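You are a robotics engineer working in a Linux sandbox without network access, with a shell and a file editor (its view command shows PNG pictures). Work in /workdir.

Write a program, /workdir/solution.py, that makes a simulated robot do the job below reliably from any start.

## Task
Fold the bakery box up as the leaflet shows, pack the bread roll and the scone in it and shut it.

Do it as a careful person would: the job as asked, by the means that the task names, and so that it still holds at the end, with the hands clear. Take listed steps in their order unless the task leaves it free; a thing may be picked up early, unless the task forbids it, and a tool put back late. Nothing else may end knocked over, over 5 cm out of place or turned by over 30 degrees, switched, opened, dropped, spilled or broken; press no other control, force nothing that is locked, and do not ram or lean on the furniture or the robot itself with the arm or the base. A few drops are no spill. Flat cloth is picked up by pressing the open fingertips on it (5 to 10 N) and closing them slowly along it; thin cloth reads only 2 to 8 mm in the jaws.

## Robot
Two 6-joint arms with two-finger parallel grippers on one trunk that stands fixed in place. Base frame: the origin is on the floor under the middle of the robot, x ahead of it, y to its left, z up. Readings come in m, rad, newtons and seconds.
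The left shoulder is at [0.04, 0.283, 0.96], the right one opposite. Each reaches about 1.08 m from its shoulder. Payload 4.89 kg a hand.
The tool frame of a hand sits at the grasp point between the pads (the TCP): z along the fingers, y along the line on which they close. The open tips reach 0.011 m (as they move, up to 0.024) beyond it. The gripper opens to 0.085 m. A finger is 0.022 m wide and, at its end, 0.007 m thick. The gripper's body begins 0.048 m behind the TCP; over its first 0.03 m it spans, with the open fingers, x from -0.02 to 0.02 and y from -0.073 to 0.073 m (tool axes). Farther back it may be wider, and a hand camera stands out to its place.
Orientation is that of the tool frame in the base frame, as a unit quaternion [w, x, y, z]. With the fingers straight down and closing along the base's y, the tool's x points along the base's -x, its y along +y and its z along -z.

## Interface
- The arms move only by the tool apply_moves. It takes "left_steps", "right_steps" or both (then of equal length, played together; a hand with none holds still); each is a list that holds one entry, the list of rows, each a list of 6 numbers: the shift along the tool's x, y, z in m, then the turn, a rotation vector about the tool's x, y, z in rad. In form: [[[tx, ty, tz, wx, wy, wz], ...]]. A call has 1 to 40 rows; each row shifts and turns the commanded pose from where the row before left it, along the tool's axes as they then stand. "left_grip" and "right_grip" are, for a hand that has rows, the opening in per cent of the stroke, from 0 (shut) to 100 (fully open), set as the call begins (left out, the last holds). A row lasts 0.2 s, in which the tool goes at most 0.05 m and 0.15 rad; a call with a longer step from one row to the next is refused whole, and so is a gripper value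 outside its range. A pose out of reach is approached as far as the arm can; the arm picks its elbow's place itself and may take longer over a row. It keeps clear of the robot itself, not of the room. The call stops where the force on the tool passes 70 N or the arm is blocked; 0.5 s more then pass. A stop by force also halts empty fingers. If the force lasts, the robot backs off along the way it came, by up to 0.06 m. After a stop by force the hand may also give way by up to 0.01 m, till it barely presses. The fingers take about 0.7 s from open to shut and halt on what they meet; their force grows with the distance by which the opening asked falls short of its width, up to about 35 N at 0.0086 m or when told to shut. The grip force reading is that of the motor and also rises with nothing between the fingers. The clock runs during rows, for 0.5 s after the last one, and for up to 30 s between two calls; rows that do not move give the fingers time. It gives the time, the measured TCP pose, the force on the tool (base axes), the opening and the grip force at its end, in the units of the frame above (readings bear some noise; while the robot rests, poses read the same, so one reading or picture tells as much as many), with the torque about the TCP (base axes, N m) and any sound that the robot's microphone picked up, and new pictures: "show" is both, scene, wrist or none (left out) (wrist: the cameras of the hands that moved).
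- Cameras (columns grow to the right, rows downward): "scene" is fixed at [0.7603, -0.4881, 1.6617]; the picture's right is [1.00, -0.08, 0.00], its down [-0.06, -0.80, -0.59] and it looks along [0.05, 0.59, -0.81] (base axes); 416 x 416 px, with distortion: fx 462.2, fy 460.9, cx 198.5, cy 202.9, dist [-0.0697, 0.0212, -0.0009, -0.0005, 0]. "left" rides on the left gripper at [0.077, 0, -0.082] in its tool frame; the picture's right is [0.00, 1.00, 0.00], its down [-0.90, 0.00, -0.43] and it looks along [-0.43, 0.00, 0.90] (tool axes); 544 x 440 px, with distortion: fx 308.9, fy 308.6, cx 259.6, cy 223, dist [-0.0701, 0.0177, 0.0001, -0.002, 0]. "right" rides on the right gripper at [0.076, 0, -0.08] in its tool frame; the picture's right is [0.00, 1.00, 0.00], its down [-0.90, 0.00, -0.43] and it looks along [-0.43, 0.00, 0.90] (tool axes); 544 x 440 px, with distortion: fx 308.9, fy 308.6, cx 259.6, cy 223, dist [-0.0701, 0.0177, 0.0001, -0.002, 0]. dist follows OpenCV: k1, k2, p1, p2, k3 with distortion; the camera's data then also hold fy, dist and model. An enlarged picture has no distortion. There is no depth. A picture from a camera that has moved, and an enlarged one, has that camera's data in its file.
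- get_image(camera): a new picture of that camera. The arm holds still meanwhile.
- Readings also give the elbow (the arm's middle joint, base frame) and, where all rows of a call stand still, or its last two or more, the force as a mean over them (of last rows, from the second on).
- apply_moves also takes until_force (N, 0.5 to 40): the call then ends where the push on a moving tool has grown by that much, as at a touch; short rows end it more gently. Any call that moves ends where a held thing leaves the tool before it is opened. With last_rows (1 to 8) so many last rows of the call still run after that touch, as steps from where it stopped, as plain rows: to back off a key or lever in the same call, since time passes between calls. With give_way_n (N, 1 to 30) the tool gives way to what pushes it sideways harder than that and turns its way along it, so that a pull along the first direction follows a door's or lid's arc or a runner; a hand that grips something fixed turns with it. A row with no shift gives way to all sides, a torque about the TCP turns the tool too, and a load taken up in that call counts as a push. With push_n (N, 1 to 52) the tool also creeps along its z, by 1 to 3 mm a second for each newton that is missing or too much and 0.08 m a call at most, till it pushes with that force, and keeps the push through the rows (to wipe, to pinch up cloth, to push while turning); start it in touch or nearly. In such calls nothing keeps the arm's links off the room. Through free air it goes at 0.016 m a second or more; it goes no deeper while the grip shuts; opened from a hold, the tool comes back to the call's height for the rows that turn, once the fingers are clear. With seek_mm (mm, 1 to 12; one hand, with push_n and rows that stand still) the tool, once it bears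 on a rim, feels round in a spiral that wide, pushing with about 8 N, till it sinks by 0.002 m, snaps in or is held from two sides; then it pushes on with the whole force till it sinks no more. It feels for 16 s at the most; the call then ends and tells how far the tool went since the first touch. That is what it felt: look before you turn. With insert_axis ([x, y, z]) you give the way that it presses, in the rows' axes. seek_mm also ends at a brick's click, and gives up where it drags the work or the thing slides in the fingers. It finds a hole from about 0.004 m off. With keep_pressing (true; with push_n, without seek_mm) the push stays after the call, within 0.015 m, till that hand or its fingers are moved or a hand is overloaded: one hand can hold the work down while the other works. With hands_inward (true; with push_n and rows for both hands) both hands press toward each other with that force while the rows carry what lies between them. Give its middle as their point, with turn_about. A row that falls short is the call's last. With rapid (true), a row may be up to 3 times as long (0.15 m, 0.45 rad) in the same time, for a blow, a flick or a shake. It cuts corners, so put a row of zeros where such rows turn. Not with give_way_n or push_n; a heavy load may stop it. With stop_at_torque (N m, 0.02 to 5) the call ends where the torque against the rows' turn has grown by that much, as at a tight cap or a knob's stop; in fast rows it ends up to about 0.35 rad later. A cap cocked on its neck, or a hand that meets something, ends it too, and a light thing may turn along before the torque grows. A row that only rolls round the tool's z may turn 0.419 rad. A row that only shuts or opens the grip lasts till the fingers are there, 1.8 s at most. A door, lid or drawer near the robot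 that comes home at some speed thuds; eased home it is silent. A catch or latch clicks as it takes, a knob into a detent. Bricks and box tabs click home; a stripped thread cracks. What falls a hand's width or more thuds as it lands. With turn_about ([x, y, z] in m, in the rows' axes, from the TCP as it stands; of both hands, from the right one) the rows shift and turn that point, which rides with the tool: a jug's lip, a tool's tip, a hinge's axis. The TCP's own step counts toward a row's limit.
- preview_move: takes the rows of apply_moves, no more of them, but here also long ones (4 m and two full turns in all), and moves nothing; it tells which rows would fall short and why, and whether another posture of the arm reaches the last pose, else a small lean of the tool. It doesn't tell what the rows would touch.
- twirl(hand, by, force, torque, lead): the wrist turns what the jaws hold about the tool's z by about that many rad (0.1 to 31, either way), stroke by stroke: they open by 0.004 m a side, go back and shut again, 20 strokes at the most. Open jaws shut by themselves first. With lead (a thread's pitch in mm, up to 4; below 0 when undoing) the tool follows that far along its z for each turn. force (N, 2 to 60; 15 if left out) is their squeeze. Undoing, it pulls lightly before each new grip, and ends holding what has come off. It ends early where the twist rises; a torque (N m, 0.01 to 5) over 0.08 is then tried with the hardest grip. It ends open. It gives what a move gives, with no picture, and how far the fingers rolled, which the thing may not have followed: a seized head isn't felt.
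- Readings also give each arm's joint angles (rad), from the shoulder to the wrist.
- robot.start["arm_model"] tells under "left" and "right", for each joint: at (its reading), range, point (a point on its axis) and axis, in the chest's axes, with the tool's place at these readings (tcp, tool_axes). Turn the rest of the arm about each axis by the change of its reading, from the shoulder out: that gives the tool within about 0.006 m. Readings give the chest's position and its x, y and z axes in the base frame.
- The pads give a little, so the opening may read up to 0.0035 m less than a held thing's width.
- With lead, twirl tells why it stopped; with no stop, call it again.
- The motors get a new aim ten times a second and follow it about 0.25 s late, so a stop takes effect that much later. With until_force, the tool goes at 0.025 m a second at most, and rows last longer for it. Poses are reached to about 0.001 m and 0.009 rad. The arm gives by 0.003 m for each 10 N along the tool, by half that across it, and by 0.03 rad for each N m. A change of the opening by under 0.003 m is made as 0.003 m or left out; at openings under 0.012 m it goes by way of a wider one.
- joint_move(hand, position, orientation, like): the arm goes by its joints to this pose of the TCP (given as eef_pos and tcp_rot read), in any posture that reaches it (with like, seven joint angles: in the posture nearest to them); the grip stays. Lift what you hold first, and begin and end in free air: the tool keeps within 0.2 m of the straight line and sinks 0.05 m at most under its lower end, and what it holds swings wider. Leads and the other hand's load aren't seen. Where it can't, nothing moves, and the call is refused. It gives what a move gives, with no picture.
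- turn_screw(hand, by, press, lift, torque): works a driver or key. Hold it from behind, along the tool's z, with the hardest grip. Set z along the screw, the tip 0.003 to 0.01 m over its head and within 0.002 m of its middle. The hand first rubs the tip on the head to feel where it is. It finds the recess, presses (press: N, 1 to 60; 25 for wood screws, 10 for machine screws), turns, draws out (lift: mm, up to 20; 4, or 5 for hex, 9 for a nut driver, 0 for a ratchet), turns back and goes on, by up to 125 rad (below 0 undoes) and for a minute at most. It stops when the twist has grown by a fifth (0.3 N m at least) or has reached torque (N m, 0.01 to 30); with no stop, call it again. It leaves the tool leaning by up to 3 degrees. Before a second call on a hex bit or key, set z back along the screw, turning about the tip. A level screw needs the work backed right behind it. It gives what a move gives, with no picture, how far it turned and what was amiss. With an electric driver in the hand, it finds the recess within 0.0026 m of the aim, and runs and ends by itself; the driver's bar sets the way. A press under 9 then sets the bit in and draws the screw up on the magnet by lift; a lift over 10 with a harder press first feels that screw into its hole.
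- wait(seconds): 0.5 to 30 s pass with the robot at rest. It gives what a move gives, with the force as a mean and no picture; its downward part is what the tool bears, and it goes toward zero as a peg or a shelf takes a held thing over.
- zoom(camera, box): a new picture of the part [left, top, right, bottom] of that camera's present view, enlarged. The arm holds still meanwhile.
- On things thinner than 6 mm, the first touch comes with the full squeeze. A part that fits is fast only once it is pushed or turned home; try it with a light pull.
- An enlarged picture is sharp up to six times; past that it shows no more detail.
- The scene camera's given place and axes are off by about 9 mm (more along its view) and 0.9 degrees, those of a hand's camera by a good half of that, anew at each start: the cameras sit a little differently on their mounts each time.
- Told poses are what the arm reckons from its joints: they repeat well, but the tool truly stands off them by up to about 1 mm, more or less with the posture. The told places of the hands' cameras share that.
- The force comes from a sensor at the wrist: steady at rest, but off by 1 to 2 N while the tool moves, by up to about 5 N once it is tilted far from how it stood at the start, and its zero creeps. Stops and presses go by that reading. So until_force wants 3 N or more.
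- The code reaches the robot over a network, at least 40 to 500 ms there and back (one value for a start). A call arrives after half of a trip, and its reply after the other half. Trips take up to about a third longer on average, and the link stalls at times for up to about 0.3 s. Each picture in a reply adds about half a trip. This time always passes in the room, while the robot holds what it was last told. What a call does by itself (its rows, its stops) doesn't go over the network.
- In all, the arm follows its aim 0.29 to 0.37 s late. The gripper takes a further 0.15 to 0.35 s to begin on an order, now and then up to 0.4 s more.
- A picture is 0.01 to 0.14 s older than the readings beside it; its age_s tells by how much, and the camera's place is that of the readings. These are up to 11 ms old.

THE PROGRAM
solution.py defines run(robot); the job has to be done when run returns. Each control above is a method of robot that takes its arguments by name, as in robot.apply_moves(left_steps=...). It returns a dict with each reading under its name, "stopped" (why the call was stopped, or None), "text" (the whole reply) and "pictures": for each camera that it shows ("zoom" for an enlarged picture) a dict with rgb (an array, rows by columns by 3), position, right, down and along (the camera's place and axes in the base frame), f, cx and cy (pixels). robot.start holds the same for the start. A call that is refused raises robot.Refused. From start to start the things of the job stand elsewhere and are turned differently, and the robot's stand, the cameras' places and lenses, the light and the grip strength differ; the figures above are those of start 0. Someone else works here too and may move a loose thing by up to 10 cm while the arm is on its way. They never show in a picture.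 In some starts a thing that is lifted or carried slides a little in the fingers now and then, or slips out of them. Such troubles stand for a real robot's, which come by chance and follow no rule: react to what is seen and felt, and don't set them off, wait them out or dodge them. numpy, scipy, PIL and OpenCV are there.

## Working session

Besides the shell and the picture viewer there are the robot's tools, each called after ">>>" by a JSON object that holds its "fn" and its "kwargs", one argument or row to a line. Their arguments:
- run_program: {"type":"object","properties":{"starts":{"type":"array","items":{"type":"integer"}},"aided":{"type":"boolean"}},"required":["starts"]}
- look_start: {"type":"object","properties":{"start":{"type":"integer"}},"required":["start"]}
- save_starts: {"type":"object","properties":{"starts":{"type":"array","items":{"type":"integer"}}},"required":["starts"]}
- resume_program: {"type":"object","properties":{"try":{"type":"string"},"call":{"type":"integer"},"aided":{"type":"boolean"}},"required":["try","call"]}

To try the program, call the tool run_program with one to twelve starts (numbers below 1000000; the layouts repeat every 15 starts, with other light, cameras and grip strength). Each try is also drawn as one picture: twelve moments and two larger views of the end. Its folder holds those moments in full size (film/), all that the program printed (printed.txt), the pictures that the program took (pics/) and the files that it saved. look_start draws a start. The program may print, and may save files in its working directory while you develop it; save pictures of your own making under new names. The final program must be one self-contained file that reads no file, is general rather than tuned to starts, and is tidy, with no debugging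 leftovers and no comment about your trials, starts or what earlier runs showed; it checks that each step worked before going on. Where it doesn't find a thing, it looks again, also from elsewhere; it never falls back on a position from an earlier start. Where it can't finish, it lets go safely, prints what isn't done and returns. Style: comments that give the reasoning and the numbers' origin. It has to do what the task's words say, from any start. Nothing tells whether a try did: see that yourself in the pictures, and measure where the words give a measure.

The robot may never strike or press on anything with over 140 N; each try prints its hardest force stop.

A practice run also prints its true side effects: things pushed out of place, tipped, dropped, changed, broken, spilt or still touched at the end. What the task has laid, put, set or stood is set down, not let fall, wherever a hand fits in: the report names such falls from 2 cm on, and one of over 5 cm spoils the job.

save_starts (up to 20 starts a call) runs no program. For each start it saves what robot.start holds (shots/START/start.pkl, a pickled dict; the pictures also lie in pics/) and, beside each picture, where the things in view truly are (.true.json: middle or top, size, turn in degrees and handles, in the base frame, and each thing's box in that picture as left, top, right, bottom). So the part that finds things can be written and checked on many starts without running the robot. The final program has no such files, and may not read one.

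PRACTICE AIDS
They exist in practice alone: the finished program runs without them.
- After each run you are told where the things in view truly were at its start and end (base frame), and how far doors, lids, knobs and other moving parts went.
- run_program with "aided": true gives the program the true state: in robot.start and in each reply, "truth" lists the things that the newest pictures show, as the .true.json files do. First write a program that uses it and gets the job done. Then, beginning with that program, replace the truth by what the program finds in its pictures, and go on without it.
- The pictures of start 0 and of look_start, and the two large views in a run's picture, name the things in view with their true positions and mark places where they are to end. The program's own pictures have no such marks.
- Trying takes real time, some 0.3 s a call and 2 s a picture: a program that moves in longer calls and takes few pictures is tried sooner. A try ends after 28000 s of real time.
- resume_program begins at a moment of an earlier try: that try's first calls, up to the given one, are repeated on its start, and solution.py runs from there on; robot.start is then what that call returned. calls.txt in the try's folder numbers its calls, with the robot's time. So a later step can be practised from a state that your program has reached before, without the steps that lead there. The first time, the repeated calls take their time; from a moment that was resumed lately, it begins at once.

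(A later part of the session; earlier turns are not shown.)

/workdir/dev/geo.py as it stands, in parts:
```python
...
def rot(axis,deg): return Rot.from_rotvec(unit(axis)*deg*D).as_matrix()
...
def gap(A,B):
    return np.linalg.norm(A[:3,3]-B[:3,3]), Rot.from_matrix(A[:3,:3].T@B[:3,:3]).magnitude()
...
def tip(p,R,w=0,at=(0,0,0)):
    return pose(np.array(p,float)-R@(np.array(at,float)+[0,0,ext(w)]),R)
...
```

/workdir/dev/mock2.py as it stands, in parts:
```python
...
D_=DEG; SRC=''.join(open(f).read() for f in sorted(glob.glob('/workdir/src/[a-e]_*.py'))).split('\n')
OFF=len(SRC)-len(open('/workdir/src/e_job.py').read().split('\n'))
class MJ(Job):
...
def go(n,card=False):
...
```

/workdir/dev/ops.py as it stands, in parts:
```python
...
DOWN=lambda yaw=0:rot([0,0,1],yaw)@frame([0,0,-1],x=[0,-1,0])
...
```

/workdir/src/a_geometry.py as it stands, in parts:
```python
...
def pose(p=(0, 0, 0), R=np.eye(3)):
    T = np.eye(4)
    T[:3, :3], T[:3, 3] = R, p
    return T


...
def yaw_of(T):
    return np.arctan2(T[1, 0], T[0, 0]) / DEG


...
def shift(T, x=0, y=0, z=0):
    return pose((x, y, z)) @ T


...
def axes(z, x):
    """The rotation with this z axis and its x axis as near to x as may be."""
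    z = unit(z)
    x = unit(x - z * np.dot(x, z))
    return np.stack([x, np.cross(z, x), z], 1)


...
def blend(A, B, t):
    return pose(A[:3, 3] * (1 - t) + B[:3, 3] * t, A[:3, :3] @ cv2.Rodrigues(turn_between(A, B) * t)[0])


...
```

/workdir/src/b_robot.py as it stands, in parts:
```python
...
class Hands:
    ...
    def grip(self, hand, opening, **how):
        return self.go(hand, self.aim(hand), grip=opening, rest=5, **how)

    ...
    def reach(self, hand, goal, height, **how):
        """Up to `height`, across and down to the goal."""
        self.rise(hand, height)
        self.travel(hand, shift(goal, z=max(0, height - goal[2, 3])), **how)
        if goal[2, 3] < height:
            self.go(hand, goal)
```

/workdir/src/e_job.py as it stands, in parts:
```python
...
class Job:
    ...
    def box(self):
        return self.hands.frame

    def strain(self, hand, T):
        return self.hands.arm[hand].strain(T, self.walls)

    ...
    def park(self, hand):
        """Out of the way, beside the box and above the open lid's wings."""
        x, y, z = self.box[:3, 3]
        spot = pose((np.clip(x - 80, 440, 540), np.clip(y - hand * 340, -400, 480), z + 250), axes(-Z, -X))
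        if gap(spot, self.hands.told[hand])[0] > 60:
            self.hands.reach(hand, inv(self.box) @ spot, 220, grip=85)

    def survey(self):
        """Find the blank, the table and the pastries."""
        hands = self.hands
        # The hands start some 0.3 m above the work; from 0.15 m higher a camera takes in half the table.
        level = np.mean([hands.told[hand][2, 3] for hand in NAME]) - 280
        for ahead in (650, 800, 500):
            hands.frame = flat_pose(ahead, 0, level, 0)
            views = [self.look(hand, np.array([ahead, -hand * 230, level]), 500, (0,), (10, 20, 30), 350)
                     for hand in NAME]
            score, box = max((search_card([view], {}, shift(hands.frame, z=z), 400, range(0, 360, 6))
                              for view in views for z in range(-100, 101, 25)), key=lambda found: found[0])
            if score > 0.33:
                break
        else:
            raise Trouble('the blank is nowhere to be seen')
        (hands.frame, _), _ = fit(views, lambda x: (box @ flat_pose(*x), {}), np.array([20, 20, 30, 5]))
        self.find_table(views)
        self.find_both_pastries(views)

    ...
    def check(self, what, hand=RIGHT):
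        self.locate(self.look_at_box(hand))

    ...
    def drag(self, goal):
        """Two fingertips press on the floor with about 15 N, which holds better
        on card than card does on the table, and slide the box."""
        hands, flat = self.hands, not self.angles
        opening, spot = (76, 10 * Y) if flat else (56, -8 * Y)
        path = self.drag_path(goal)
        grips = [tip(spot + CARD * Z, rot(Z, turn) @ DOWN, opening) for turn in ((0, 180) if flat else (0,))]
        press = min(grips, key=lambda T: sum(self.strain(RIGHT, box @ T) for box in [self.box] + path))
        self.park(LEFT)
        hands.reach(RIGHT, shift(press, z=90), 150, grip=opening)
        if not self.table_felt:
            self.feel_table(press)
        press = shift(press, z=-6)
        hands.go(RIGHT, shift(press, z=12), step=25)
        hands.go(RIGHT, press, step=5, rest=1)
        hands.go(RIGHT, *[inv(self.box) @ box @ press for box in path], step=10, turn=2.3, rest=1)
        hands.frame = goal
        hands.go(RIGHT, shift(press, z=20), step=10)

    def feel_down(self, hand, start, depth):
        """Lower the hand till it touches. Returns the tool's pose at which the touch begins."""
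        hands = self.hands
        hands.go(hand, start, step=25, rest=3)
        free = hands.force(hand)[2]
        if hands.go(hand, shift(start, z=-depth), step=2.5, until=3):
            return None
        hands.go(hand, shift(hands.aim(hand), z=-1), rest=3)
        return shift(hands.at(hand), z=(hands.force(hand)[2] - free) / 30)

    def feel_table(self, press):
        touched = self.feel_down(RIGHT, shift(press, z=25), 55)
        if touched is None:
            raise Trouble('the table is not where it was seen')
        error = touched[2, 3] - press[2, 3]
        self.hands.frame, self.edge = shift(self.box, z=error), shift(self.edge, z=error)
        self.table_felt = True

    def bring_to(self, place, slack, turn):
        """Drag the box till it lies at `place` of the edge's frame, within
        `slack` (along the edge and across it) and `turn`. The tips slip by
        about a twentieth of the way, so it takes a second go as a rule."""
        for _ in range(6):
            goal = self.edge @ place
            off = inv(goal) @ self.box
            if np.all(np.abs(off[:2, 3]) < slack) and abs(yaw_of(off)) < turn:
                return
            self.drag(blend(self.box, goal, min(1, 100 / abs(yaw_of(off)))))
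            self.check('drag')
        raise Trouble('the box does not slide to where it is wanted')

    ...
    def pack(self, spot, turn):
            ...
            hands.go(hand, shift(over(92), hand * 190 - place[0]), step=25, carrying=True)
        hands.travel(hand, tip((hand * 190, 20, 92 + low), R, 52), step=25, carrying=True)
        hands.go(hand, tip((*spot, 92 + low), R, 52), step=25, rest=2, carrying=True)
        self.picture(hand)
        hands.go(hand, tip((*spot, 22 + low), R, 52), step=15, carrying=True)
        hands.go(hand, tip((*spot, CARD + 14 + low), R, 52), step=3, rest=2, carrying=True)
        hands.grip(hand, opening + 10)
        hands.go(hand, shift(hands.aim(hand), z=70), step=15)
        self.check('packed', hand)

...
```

```bash
cd /workdir; python3 - <<'E'
p='src/e_job.py'; s=open(p).read()
def sub(a,b,new):
    global s
    i=s.index(a); j=s.index(b,i); s=s[:i]+new+s[j:]
sub("        x, y, z = self.box[:3, 3]\n        spot","    def survey",'''        x, y, z = self.box[:3, 3]
        spots = [pose((np.clip(x - 80, 440, 540), y - hand * aside, z + 250), axes(-Z, -X)) for aside in (340, 300, 260)]
        spot = min(spots, key=lambda spot: self.strain(hand, spot))
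        if gap(spot, self.hands.told[hand])[0] > 60:
            self.hands.reach(hand, inv(self.box) @ spot, 220, grip=85)

''')
sub("        grips = [tip(spot","    def feel_down",'''        grips = [(hand, tip(spot + CARD * Z, rot(Z, turn) @ DOWN, opening))
                 for turn in ((0, 180) if flat else (0,)) for hand in (RIGHT, LEFT)]
        hand, press = min(grips, key=lambda grip: round(sum(
            self.strain(grip[0], shift(box @ grip[1], z=z)) for box in [self.box] + path for z in (0, 140)), 1))
        self.park(-hand)
        hands.reach(hand, shift(press, z=90), 150, grip=opening)
        if not self.table_felt:
            self.feel_table(hand, press)
        press = shift(press, z=-6)
        hands.go(hand, shift(press, z=12), step=25)
        hands.go(hand, press, step=5, rest=1)
        hands.go(hand, *[inv(self.box) @ box @ press for box in path], step=10, turn=2.3, rest=1)
        hands.frame = goal
        hands.go(hand, shift(press, z=20), step=10)
        return hand

''')
s=s.replace("def feel_table(self, press):\n        touched = self.feel_down(RIGHT,","def feel_table(self, hand, press):\n        touched = self.feel_down(hand,")
s=s.replace("""            self.drag(blend(self.box, goal, min(1, 100 / abs(yaw_of(off)))))
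            self.check('drag')""","""            hand = self.drag(blend(self.box, goal, 100 / max(100, abs(yaw_of(off)))))
            self.check('drag', hand)""")
s=s.replace("        self.check('packed', hand)","        self.check('packed', hand)")
open(p,'w').write(s)
E
(python3 dev/mock2.py 14c > /tmp/o1 2>&1 & python3 dev/mock2.py 4c >/tmp/o2 2>&1; wait); cat /tmp/o1 /tmp/o2 | cut -c1-420
```

```text
== 14  [425.  13.] -90 1 [462.  13.] -90 1 t 712 calls 311
    look  Rwall -1:@57.33
    bring_to drag  R>base -4:pad-@240.232.200 R>TABLE -5:pad+@528.232.199 R>F -3:pad-@240.232.200 R>lid -12:sbox@528.232.200 R>B 2:mid+@528.232.200
    bring_to drag feel_table  R>base -3:pad+@240.232.196 R>TABLE -2:pad-@240.232.196
    back_wall press  R>base -4:pad-@355.263.255 R>F 2:back-@355.263.255 R>TABLE -8:pad-@355.277.255
    back_wall  R>base -4:pad-@355.268 R>TABLE -7:pad+@355.268 R>F -5:knuck-@355.265 L>B -0:pad+@355.275 L>TABLE -0:pad+@355.275 L>lid 1:pad+@355.275 L>llw -3:mid-@355.282 L>lbe 4:pad+@355.282
    back_wall swing  arms -3:pad+/pad+@355.278.250 L>B 4:pad+@355.278.250 L>TABLE 5:pad+@355.278.250
    front_wall  R>F -4:pad+@357.292
    front_wall press  L>base -3:pad+@357.290.255 L>TABLE -7:pad+@357.290.255 L>low -0:back+@357.290.255
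    front_wall swing  R>F -4:pad-@357.293.250
    hold_side press  L>low -3:pad+@367.300.255 L>base -4:pad-@367.300.255 L>TABLE -7:pad+@360.300.255 R>row -3:pad-@360.300.255 R>base -4:pad+@360.300.255 R>TABLE -8:pad+@360.300.255 R>rfe 6:mid-@360.300.255 L>llw 2:knuck-@367.300.254 L>lfe 6:mid+@367.300.255 R>rwt 4:mid-@372.300.255 R>riw 4:mid+@372.300.255
    ear  R>rbe -4:pad+@361.306 R>rlw -7:mid+@361.306 R>rfe 0:pad+@362.306 L>lbe -4:pad+@361.306 L>llw -7:mid-@361.306 L>lfe 0:pad-@362.306
    ear swing  R>rbe -4:pad-@361.307.250 R>rlw 1:mid+@361.307.250 R>rfe -4:pad+@362.307.250 L>lbe -4:pad-@361.307.250 L>llw 1:mid-@361.307.250 L>lfe -4:pad+@362.307.250
      L>lwt 2:pad-@517 L>low 2:pad-@517 L>liw 5:pad-@517 L>lfe 5:pad-@517
    straighten swing  L>llw -16:coup-@366.322.250 L>B -4:pad-@366.322.250 L>lid -13:mid-@366.322.250 L>tuck -2:coup-@366.322.250 R>F -4:pad-@369.322.250
    side_wall  R>TABLE 6:mid-@373.333 R>riw -4:pad+@373.336 R>rfe 3:pad-@373.344 R>rbe 3:pad-@373.344 L>TABLE 6:mid+@373.333 L>liw -4:pad-@373.336 L>lbe 3:pad+@373.344 L>lfe 3:pad+@373.344
    side_wall press  R>rwt -3:pad-@373.350.255 R>riw -3:pad+@373.350.255 R>row -3:pad-@373.350.255 L>liw -3:pad-@373.350.255 L>lwt -3:pad+@373.350.255 L>low -3:pad+@373.350.255
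    pack  R>lid 2:sbox@523.431 R>lwt 3:knuck+@523.431 R>liw 3:knuck+@523.431 R>low 3:knuck+@523.431 R>riw 2:back-@523.433 R>rwt 2:back-@523.433 R>row 3:knuck-@523.431
    hold_lid  L>tuck -8:knuck+@507.448 L>lid 1:pad+@507.448 R>tuck -5:knuck-@512.448
    wing  R>rlw -2:pad+@508.456 L>llw -2:pad-@513.456
    wing swing  R>rlw -4:pad+@508.457.250 L>llw -4:pad-@513.457.250
    hold_rim  L>lwt -3:pad-@514.471 L>low -3:pad-@514.471 L>liw -0:pad+@514.471 L>lfe -2:pad-@514.471 L>lbe 1:pad+@514.471 L>F 5:back-@514.471
    flap  R>tuck -4:pad-@515.479 R>lid -4:pad+@515.479
    tuck  R>tuck -11:mid-@516.493 R>lid -4:pad+@516.492 R>F 1:pad+@516.499
== 4  [667.  72.] -45 1 [572. 302.] -75 -1 t 739 calls 311
    bring_to drag  L>base -4:pad+@240.232.200 L>TABLE -4:pad+@240.232.199 L>F -3:pad-@240.232.200 L>lwt -2:mid+@528.232.200 L>liw -7:knuck+@528.232.200 L>low -7:knuck+@528.232.200 L>lfe 0:knuck+@528.232.200 L>lbe -7:knuck-@528.232.200 L>lid -11:sbox@528.232.200 L>llw -12:body@528.232.200 L>B 1:mid-@528.232.200
    bring_to drag feel_table  L>base -3:pad+@240.232.196 L>TABLE -2:pad+@240.232.196
    back_wall press  R>base -4:pad+@355.263.255 R>F 2:back-@355.263.255 R>TABLE -7:pad+@355.277.255
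    back_wall  R>base -4:pad-@355.268 R>TABLE -6:pad+@355.268 R>F -5:knuck-@355.265 L>B -0:pad+@355.275 L>TABLE -0:pad+@355.275 L>lid 1:pad+@355.275 L>llw -3:mid-@355.282 L>lbe 4:pad+@355.282
    back_wall swing  arms -3:pad+/pad+@355.278.250 L>B 4:pad+@355.278.250 L>TABLE 5:pad+@355.278.250
    front_wall  R>F -4:pad+@357.292
    front_wall press  L>base -3:pad+@357.290.255 L>TABLE -7:pad-@357.290.255 L>low -0:back+@357.290.255
    front_wall swing  R>F -4:pad-@357.293.250
    hold_side press  L>low -3:pad+@360.300.255 L>base -4:pad-@360.300.255 L>TABLE -7:pad-@360.300.255 R>row -3:pad-@365.300.255 R>base -4:pad+@360.300.255 R>TABLE -7:pad+@365.300.255 R>rfe 6:mid-@365.300.255 L>llw -0:knuck-@367.300.254 L>lfe 6:mid+@367.300.255 R>rwt 4:mid-@372.300.255 R>riw 4:mid+@372.300.255
    ear  R>rbe -4:pad+@361.306 R>rlw -7:mid+@361.306 R>rfe 0:pad+@362.306 L>lbe -4:pad+@361.306 L>llw -7:mid-@361.306 L>lfe 0:pad-@362.306
    ear swing  R>rbe -4:pad-@361.307.250 R>rlw 1:mid+@361.307.250 R>rfe -4:pad+@362.307.250 L>lbe -4:pad-@361.307.250 L>llw 1:mid-@361.307.250 L>lfe -4:pad+@362.307.250
      R>rwt 2:pad+@517 R>row 2:pad+@517 R>riw 5:pad+@517 R>rfe 5:pad+@517
    straighten swing  L>llw -16:coup-@366.322.250 L>B -4:pad-@366.322.250 L>lid -13:mid-@366.322.250 L>tuck -2:coup-@366.322.250 R>F -4:pad-@369.322.250
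    side_wall  R>TABLE 6:mid-@373.333 R>riw -4:pad+@373.336 R>rbe 3:pad-@373.344 R>rfe 3:pad-@373.344 L>TABLE 6:mid+@373.334 L>liw -4:pad-@373.336 L>lbe 3:pad+@373.344 L>lfe 3:pad+@373.344
    side_wall press  R>riw -3:pad+@373.350.255 R>rwt -3:pad-@373.350.255 R>row -3:pad-@373.350.255 L>liw -3:pad-@373.350.255 L>lwt -3:pad+@373.350.255 L>low -3:pad+@373.350.255
    pack  R>lwt -3:knuck+@523.431 R>low -3:knuck+@523.431 R>liw -3:knuck+@523.431 R>lfe 3:knuck+@523.431 R>rwt -3:knuck-@523.431 R>riw -4:knuck-@523.431 R>row -3:knuck-@523.431 R>F -1:knuck+@523.431 R>rfe 3:knuck-@523.431
    pack feel_down  R>TABLE 6:pad+@523.412.212
    hold_lid  R>tuck -8:knuck-@507.448 R>lid 1:pad-@507.448 L>tuck -5:knuck+@512.448
    wing  L>llw -2:pad-@508.456 R>rlw -2:pad+@513.456
    wing swing  L>llw -4:pad-@508.457.250 R>rlw -4:pad+@513.457.250
    hold_rim  R>rwt -3:pad+@514.471 R>row -3:pad+@514.471 R>riw -0:pad+@514.471 R>rfe -2:pad+@514.471 R>rbe 1:pad-@514.471 R>F 5:back+@514.471
    flap  L>tuck -4:pad+@515.479 L>lid -4:pad-@515.479
    tuck  L>tuck -11:mid+@516.493 L>lid -4:pad-@516.492 L>F 1:pad-@516.499
```

```bash
cd /workdir; ls; ls src dev tools; wc -l src/* dev/*; cat mk.sh
```

```text
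dev
mk.sh
pics
runs
shots
solution.py
src
start0
tools
dev:
chk.py
e1.py
e2.py
e3.py
e4.py
e5.py
e6.py
e7.py
geo.py
lib.py
main.py
mock.py
mock2.py
ops.py
rt.py
sitescan.py
state.pkl
tv.py

src:
a_geometry.py
b_robot.py
c_vision.py
d_poses.py
e_job.py

tools:
cam.py
chroma.py
edge0.py
lay.py
mont.py
rectall.py
   178 src/a_geometry.py
   179 src/b_robot.py
   244 src/c_vision.py
   163 src/d_poses.py
   530 src/e_job.py
   124 dev/chk.py
    36 dev/e1.py
    18 dev/e2.py
    25 dev/e3.py
    19 dev/e4.py
    16 dev/e5.py
    25 dev/e6.py
    21 dev/e7.py
    60 dev/geo.py
   141 dev/lib.py
    25 dev/main.py
    45 dev/mock.py
    72 dev/mock2.py
   172 dev/ops.py
   125 dev/rt.py
    39 dev/sitescan.py
    21 dev/state.pkl
    16 dev/tv.py
  2294 total
#!/bin/bash
cd /workdir; cat dev/geo.py dev/rt.py dev/ops.py dev/main.py > solution.py; python3 -c "import solution"
```

```bash
cd /workdir; cat src/a_geometry.py src/b_robot.py
```

```text
"""Fold the bakery box, pack the bread roll and the scone in it and shut it.

Lengths are in mm and angles in degrees. The box frame has its origin on the
table under the middle of the box's floor, X to the box's right, Y toward the
lid and Z up. A hand is LEFT or RIGHT, which is also the sign of X on its side,
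so that one routine serves both sides.

Flat card can't be pinched off a table, so the blank is drawn to the table's
front edge, where a finger gets under it. A crease keeps only about 0.6 of the
angle at which it is held, so each panel is bent well past square and held
there for some seconds before the next one is started.
"""
import cv2
import numpy as np
from scipy.optimize import least_squares
from scipy.spatial.transform import Rotation

LEFT, RIGHT = -1, 1
NAME = {LEFT: 'left', RIGHT: 'right'}
DEG = np.pi / 180
X, Y, Z = np.eye(3)


class Trouble(Exception):
    """The job can't go on; the text says why."""


# ---------------------------------------------------------------- rigid motions

def unit(v):
    return np.asarray(v, float) / np.linalg.norm(v)


def pose(p=(0, 0, 0), R=np.eye(3)):
    T = np.eye(4)
    T[:3, :3], T[:3, 3] = R, p
    return T


def rot(axis, angle):
    return cv2.Rodrigues(unit(axis) * angle * DEG)[0]


def hinge(point, axis, angle):
    R = rot(axis, angle)
    return pose(point - R @ point, R)


def flat_pose(x, y, z, yaw):
    return pose((x, y, z), rot(Z, yaw))


def yaw_of(T):
    return np.arctan2(T[1, 0], T[0, 0]) / DEG


def inv(T):
    return pose(-T[:3, :3].T @ T[:3, 3], T[:3, :3].T)


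def carry(T, points):
    return np.asarray(points, float) @ T[:3, :3].T + T[:3, 3]


def shift(T, x=0, y=0, z=0):
    return pose((x, y, z)) @ T


def back_off(T, distance):
    """The tool pose T, drawn back along its fingers."""
    return T @ pose((0, 0, -distance))


def axes(z, x):
    """The rotation with this z axis and its x axis as near to x as may be."""
    z = unit(z)
    x = unit(x - z * np.dot(x, z))
    return np.stack([x, np.cross(z, x), z], 1)


def turn_between(A, B):
    return Rotation.from_matrix(A[:3, :3].T @ B[:3, :3]).as_rotvec()


def blend(A, B, t):
    return pose(A[:3, 3] * (1 - t) + B[:3, 3] * t, A[:3, :3] @ cv2.Rodrigues(turn_between(A, B) * t)[0])


def gap(A, B):
    """Distance and angle between two poses."""
    return np.linalg.norm(A[:3, 3] - B[:3, 3]), np.linalg.norm(turn_between(A, B)) / DEG


# -------------------------------------------------------------------- the blank

CARD = 1.5      # thickness of the card
WALL = 54       # height of the walls
LID_Y = 105.1   # crease between back wall and lid, on the flat blank
FLAP_Y = 204.9  # crease between lid and tuck flap
INNER_X = 139.5  # crease where a side's inner wall begins


def blank_panels():
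    """Name -> (parent, point on the crease, its direction, outline), traced
    from a picture of the flat blank. Parents come before their children; the
    panels that exist on both sides are named (kind, side)."""
    def whole(half):
        return half + [(-x, y) for x, y in half[::-1]]

    panels = {
        'floor': (None, None, None, whole([(80.7, -51), (80.7, 51)])),
        'front': ('floor', -51 * Y, -X, whole([(0.1, -94), (7.8, -97.2), (11, -105), (78.4, -105), (78.4, -51)])),
        'back': ('floor', 51 * Y, X, whole([(78.4, 51), (78.4, LID_Y)])),
        'lid': ('back', LID_Y * Y, X, whole([(72.6, LID_Y), (72.6, FLAP_Y)])),
        'flap': ('lid', FLAP_Y * Y, X, whole([(68, FLAP_Y), (68, 233.5), (65.3, 243.5), (58, 250.8), (48, 253.5)]))}
    ear = [(78.4, 52.5), (120, 52.5), (124, 56.5), (124, 87), (100, 101.5), (78.4, 103)]
    for side in (LEFT, RIGHT):
        for kind, parent, outline in (
                ('front ear', 'front', [(x, -y) for x, y in ear]),
                ('back ear', 'back', ear),
                ('outer', 'floor', [(80.7, -50.5), (134.7, -50.5), (134.7, 50.5), (80.7, 50.5)]),
                ('top', ('outer', side), [(134.7, -50.5), (INNER_X, -50.5), (INNER_X, 50.5), (134.7, 50.5)]),
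                ('inner', ('top', side), [(INNER_X, -48), (192, -45), (192, 45), (INNER_X, 48)]),
                ('wing', 'lid', [(72.6, 107), (79, 109), (86, 113), (94, 119), (103, 129), (117, 150),
                                 (117, 184), (72.6, 200)])):
            panels[kind, side] = (parent, side * outline[0][0] * X, -side * Y, [(side * x, y) for x, y in outline])
    return panels


PANELS = blank_panels()
OUTLINE = {name: np.c_[panel[3], np.zeros(len(panel[3]))] for name, panel in PANELS.items()}


def folded(angles):
    """Where each panel's flat coordinates lie in the box frame (z = 0 is the
    middle of the card, the outer face is below), for these crease angles."""
    place = {'floor': pose(CARD / 2 * Z)}
    for name, (parent, point, axis, _) in PANELS.items():
        if parent:
            place[name] = place[parent] @ hinge(point, axis, angles.get(name, 0))
    return place


def side_angles(side, outer, roll):
    """A side wall stood up by `outer`, its inner wall rolled over by `roll`."""
    return {('outer', side): outer, ('top', side): roll / 2, ('inner', side): roll / 2}


# ------------------------------------------------------------------ the fingers

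def tip_length(opening):
    """How far the tips reach beyond the TCP; the fingers swing on an arc."""
    return np.interp(opening, [0, 17, 34, 51, 68, 85], [24.2, 24.6, 23.4, 21, 17.2, 11.1])


def tip(point, R, opening=0, at=(0, 0, 0)):
    """Tool pose that puts the spot `at` of the fingertips' plane on `point`."""
    return pose(point - R @ (at + tip_length(opening) * Z), R)


def lean(side, body, camera=-Y):
    """Tool axes with the gripper's body lying toward `body` from the tips and
    its camera toward `camera`; both are given for the right side."""
    mirror = np.array([side, 1, 1])
    return axes(-mirror * body, mirror * camera)


def touch(panel, spot, R, opening=0, fingers=(-1, 1), clear=0):
    """Tool pose whose fingertip meets the outer face of a panel, over the flat
    point `spot`. A tip is 22 x 7 mm and thickens to 13 mm from 6 mm up."""
    corners = np.array([(a * x, f * (opening / 2 + y), z) for f in fingers for a in (-1, 1)
                        for x, y, z in ((11, 0, 0), (11, 7, 0), (7, 13, -6))])
    middle = np.mean(fingers) * (opening / 2 + 3.5) * Y
    depth = ((corners - middle) @ R.T @ panel[:3, 2]).max()
    return tip(carry(panel, [*spot, -CARD / 2 - depth - clear]), R, opening, middle)


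DOWN = lean(RIGHT, Z)  # fingers down, closing along X, camera on the side away from the lid


# --------------------------------------------------------------------- the arms

class Arm:
    """Kinematics of one arm, to judge poses before they are asked for."""
    JOINTS = [0, 1, 3, 4, 5, 6]  # the readings' third joint is fixed

    def __init__(self, start, hand):
        model, chest = start['arm_model'][NAME[hand]], np.array(start['chest position'])
        self.home, self.range = (np.array(model[key])[self.JOINTS] for key in ('at', 'range'))
        self.points = (np.array(model['point'])[self.JOINTS] + chest) * 1000
        self.axes = np.array([unit(axis) for axis in np.array(model['axis'])[self.JOINTS]])
        self.tool = pose((model['tcp'] + chest) * 1000, axes(model['tool_axes'][2], np.array(model['tool_axes'][0])))

    def forward(self, q):
        """The tool's pose, and the joints' places and axes, at the angles q."""
        M, points, directions = np.eye(4), [], []
        for point, axis, angle in zip(self.points, self.axes, q - self.home):
            M = M @ hinge(point, axis, angle / DEG)
            points.append(carry(M, point))
            directions.append(M[:3, :3] @ axis)
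        return M @ self.tool, np.array(points), np.array(directions)

    def solve(self, T):
        """Joint angles for a tool pose in the arm's starting posture, and what
        is missed (mm, with a turn counted at a lever of 300 mm)."""
        q = self.home.copy()
        for _ in range(40):
            now, points, directions = self.forward(q)
            miss = np.r_[T[:3, 3] - now[:3, 3], 300 * now[:3, :3] @ turn_between(now, T)]
            if np.linalg.norm(miss) < 0.2:
                break
            J = np.r_[np.cross(directions, now[:3, 3] - points).T, 300 * directions.T]
            step = J.T @ np.linalg.solve(J @ J.T + 100 * np.eye(6), miss)
            q += step * min(1, 0.5 / np.abs(step).max())
            q[:5] = np.clip(q[:5], *self.range[:5].T)
            q[5] = (q[5] + np.pi) % (2 * np.pi) - np.pi
        return q, np.linalg.norm(miss)

    def strain(self, T, walls=()):
        """0 for a comfortable pose, about 1 for one on the verge of failing:
        the elbow nearly straight or folded, the wrist near its end or its
        singular posture, or the forearm near the trunk or a wall."""
        q, miss = self.solve(T)
        if miss > 1:
            return 10
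        points = self.forward(q)[1][2:]
        # The robot keeps its wrists about 70 mm from the part of its trunk at x < 160, z < 780.
        trunk = np.hypot(np.maximum(points[:, 0] - 160, 0), np.maximum(points[:, 2] - 780, 0)).min()
        # The links and their housings reach 45 mm from the joints.
        room = min((offset - (points @ normal).max() - 45 for normal, offset in walls), default=np.inf)
        over = [(40 - q[2] / DEG) / 25, (q[2] / DEG - 150) / 14, (abs(q[5]) / DEG - 155) / 18,
                (0.55 - abs(np.sin(q[4]))) / 0.3, (110 - trunk) / 45, (60 - room) / 45]
        return np.sum(np.maximum(over, 0) ** 2)


class Hands:
    """Moves the hands through poses given in `frame` (the box's pose in the
    base frame) and keeps track of what they were last told."""

    def __init__(self, robot):
        self.robot = robot
        self.reading = robot.start
        self.arm = {hand: Arm(robot.start, hand) for hand in NAME}
        self.frame = np.eye(4)
        self.told = {hand: self.measured(hand) for hand in NAME}
        self.clicks = 0

    def note(self, reply):
        if 'left_eef_pos' in reply:
            self.reading = reply
        self.clicks += 'click' in str(reply.get('heard'))
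        return reply

    def measured(self, hand):
        w, x, y, z = self.reading[NAME[hand] + '_tcp_rot']
        return pose(np.array(self.reading[NAME[hand] + '_eef_pos']) * 1000,
                    Rotation.from_quat([x, y, z, w]).as_matrix())

    def at(self, hand):
        return inv(self.frame) @ self.measured(hand)

    def aim(self, hand):
        return inv(self.frame) @ self.told[hand]

    def force(self, hand):
        key = NAME[hand] + '_mean force'
        return self.frame[:3, :3].T @ self.reading.get(key, self.reading[NAME[hand] + '_contact_force'])

    def opening(self, hand):
        return self.reading[NAME[hand] + '_gripper_width'] * 1000

    def squeeze(self, hand):
        return self.reading[NAME[hand] + '_finger_force']

    def wait(self, seconds):
        self.note(self.robot.wait(seconds=seconds))

    def rows(self, paths, step, turn):
        """The hands' paths, cut into rows of at most `step` and `turn` that
        pass the waypoints together."""
        rows = {hand: [self.told[hand]] for hand in paths}
        for i in range(max(map(len, paths.values()))):
            legs = {hand: (rows[hand][-1], path[min(i, len(path) - 1)]) for hand, path in paths.items()}
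            count = int(max(np.max(np.divide(gap(*leg), (step, turn))) for leg in legs.values()) + 0.999) or 1
            for hand, leg in legs.items():
                rows[hand] += [blend(*leg, (k + 1) / count) for k in range(count)]
        return {hand: poses[1:] for hand, poses in rows.items()}

    def together(self, paths, step=40, turn=7.5, grips=None, rest=0, until=None, carrying=False):
        """Play {hand: poses}, then stand still for `rest` rows. Returns False
        where the move ends early, at a touch of `until` N or because what is
        being carried is lost."""
        paths = {hand: [self.frame @ T for T in path] for hand, path in paths.items()}
        rows = {hand: poses + poses[-1:] * rest for hand, poses in self.rows(paths, step, turn).items()}
        hitches = 0
        while any(rows.values()):
            call = {'until_force': until} if until else {}
            for hand, poses in rows.items():
                steps = [inv(A) @ B for A, B in zip([self.told[hand]] + poses, poses[:40])]
                call[NAME[hand] + '_steps'] = [[[*map(float, S[:3, 3] / 1000), *map(float, turn_between(np.eye(4), S))]
                                                for S in steps]]
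                if grips and hand in grips:
                    call[NAME[hand] + '_grip'] = float(np.clip(grips[hand] / 0.85, 0, 100))
                self.told[hand] = poses[:40][-1]
            stopped = self.note(self.robot.apply_moves(**call))['stopped']
            if not stopped:
                rows = {hand: poses[40:] for hand, poses in rows.items()}
                continue
            # A stop sets both hands' aims to where they stand.
            meant, self.told = self.told, {hand: self.measured(hand) for hand in NAME}
            let_go = 'left the tool' in stopped
            if (let_go and carrying) or (until and 'as much as was asked' in stopped):
                return False
            hitches += 1
            if not let_go or hitches > 3:
                raise Trouble(stopped)
            # Card that leaves the fingertips stops the call as well. That is meant to
            # happen, so go on from there, with the other hand pressing as before.
            done = int(stopped.split('row ')[1].split()[0]) - 1
            rows = self.rows({hand: rows[hand][done:] if hand in rows else [meant[hand]] for hand in NAME},
                             step + 1, turn + 0.5)
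        for hand in paths:
            distance, angle = gap(self.measured(hand), self.told[hand])
            if distance > 20 or angle > 10:
                self.told[hand] = self.measured(hand)
                raise Trouble(f'the {NAME[hand]} hand falls {distance:.0f} mm short of a pose')
        return True

    def go(self, hand, *path, grip=None, **how):
        return self.together({hand: path}, grips=None if grip is None else {hand: grip}, **how)

    def grip(self, hand, opening, **how):
        return self.go(hand, self.aim(hand), grip=opening, rest=5, **how)

    def rise(self, hand, height):
        if self.aim(hand)[2, 3] < height - 1:
            self.go(hand, shift(self.aim(hand), z=height - self.aim(hand)[2, 3]))

    def travel(self, hand, goal, **how):
        """Straight through free air. The tool turns as it would if the joints
        went evenly, so that the wrist never has to pass its end."""
        arm, start = self.arm[hand], self.aim(hand)
        q0 = np.array(self.reading[NAME[hand] + '_joint angles'])[Arm.JOINTS]
        q1, miss = arm.solve(self.frame @ goal)
        if miss > 1:
            raise Trouble(f'a pose is out of the {NAME[hand]} arm\'s reach')
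        count = int(np.abs(q1 - q0)[3:].max() / 0.5) + 1
        path = [pose(blend(start, goal, t)[:3, 3], self.frame[:3, :3].T @ arm.forward(q0 + (q1 - q0) * t)[0][:3, :3])
                for t in np.arange(1, count) / count]
        return self.go(hand, *path, goal, **how)

    def reach(self, hand, goal, height, **how):
        """Up to `height`, across and down to the goal."""
        self.rise(hand, height)
        self.travel(hand, shift(goal, z=max(0, height - goal[2, 3])), **how)
        if goal[2, 3] < height:
            self.go(hand, goal)
```

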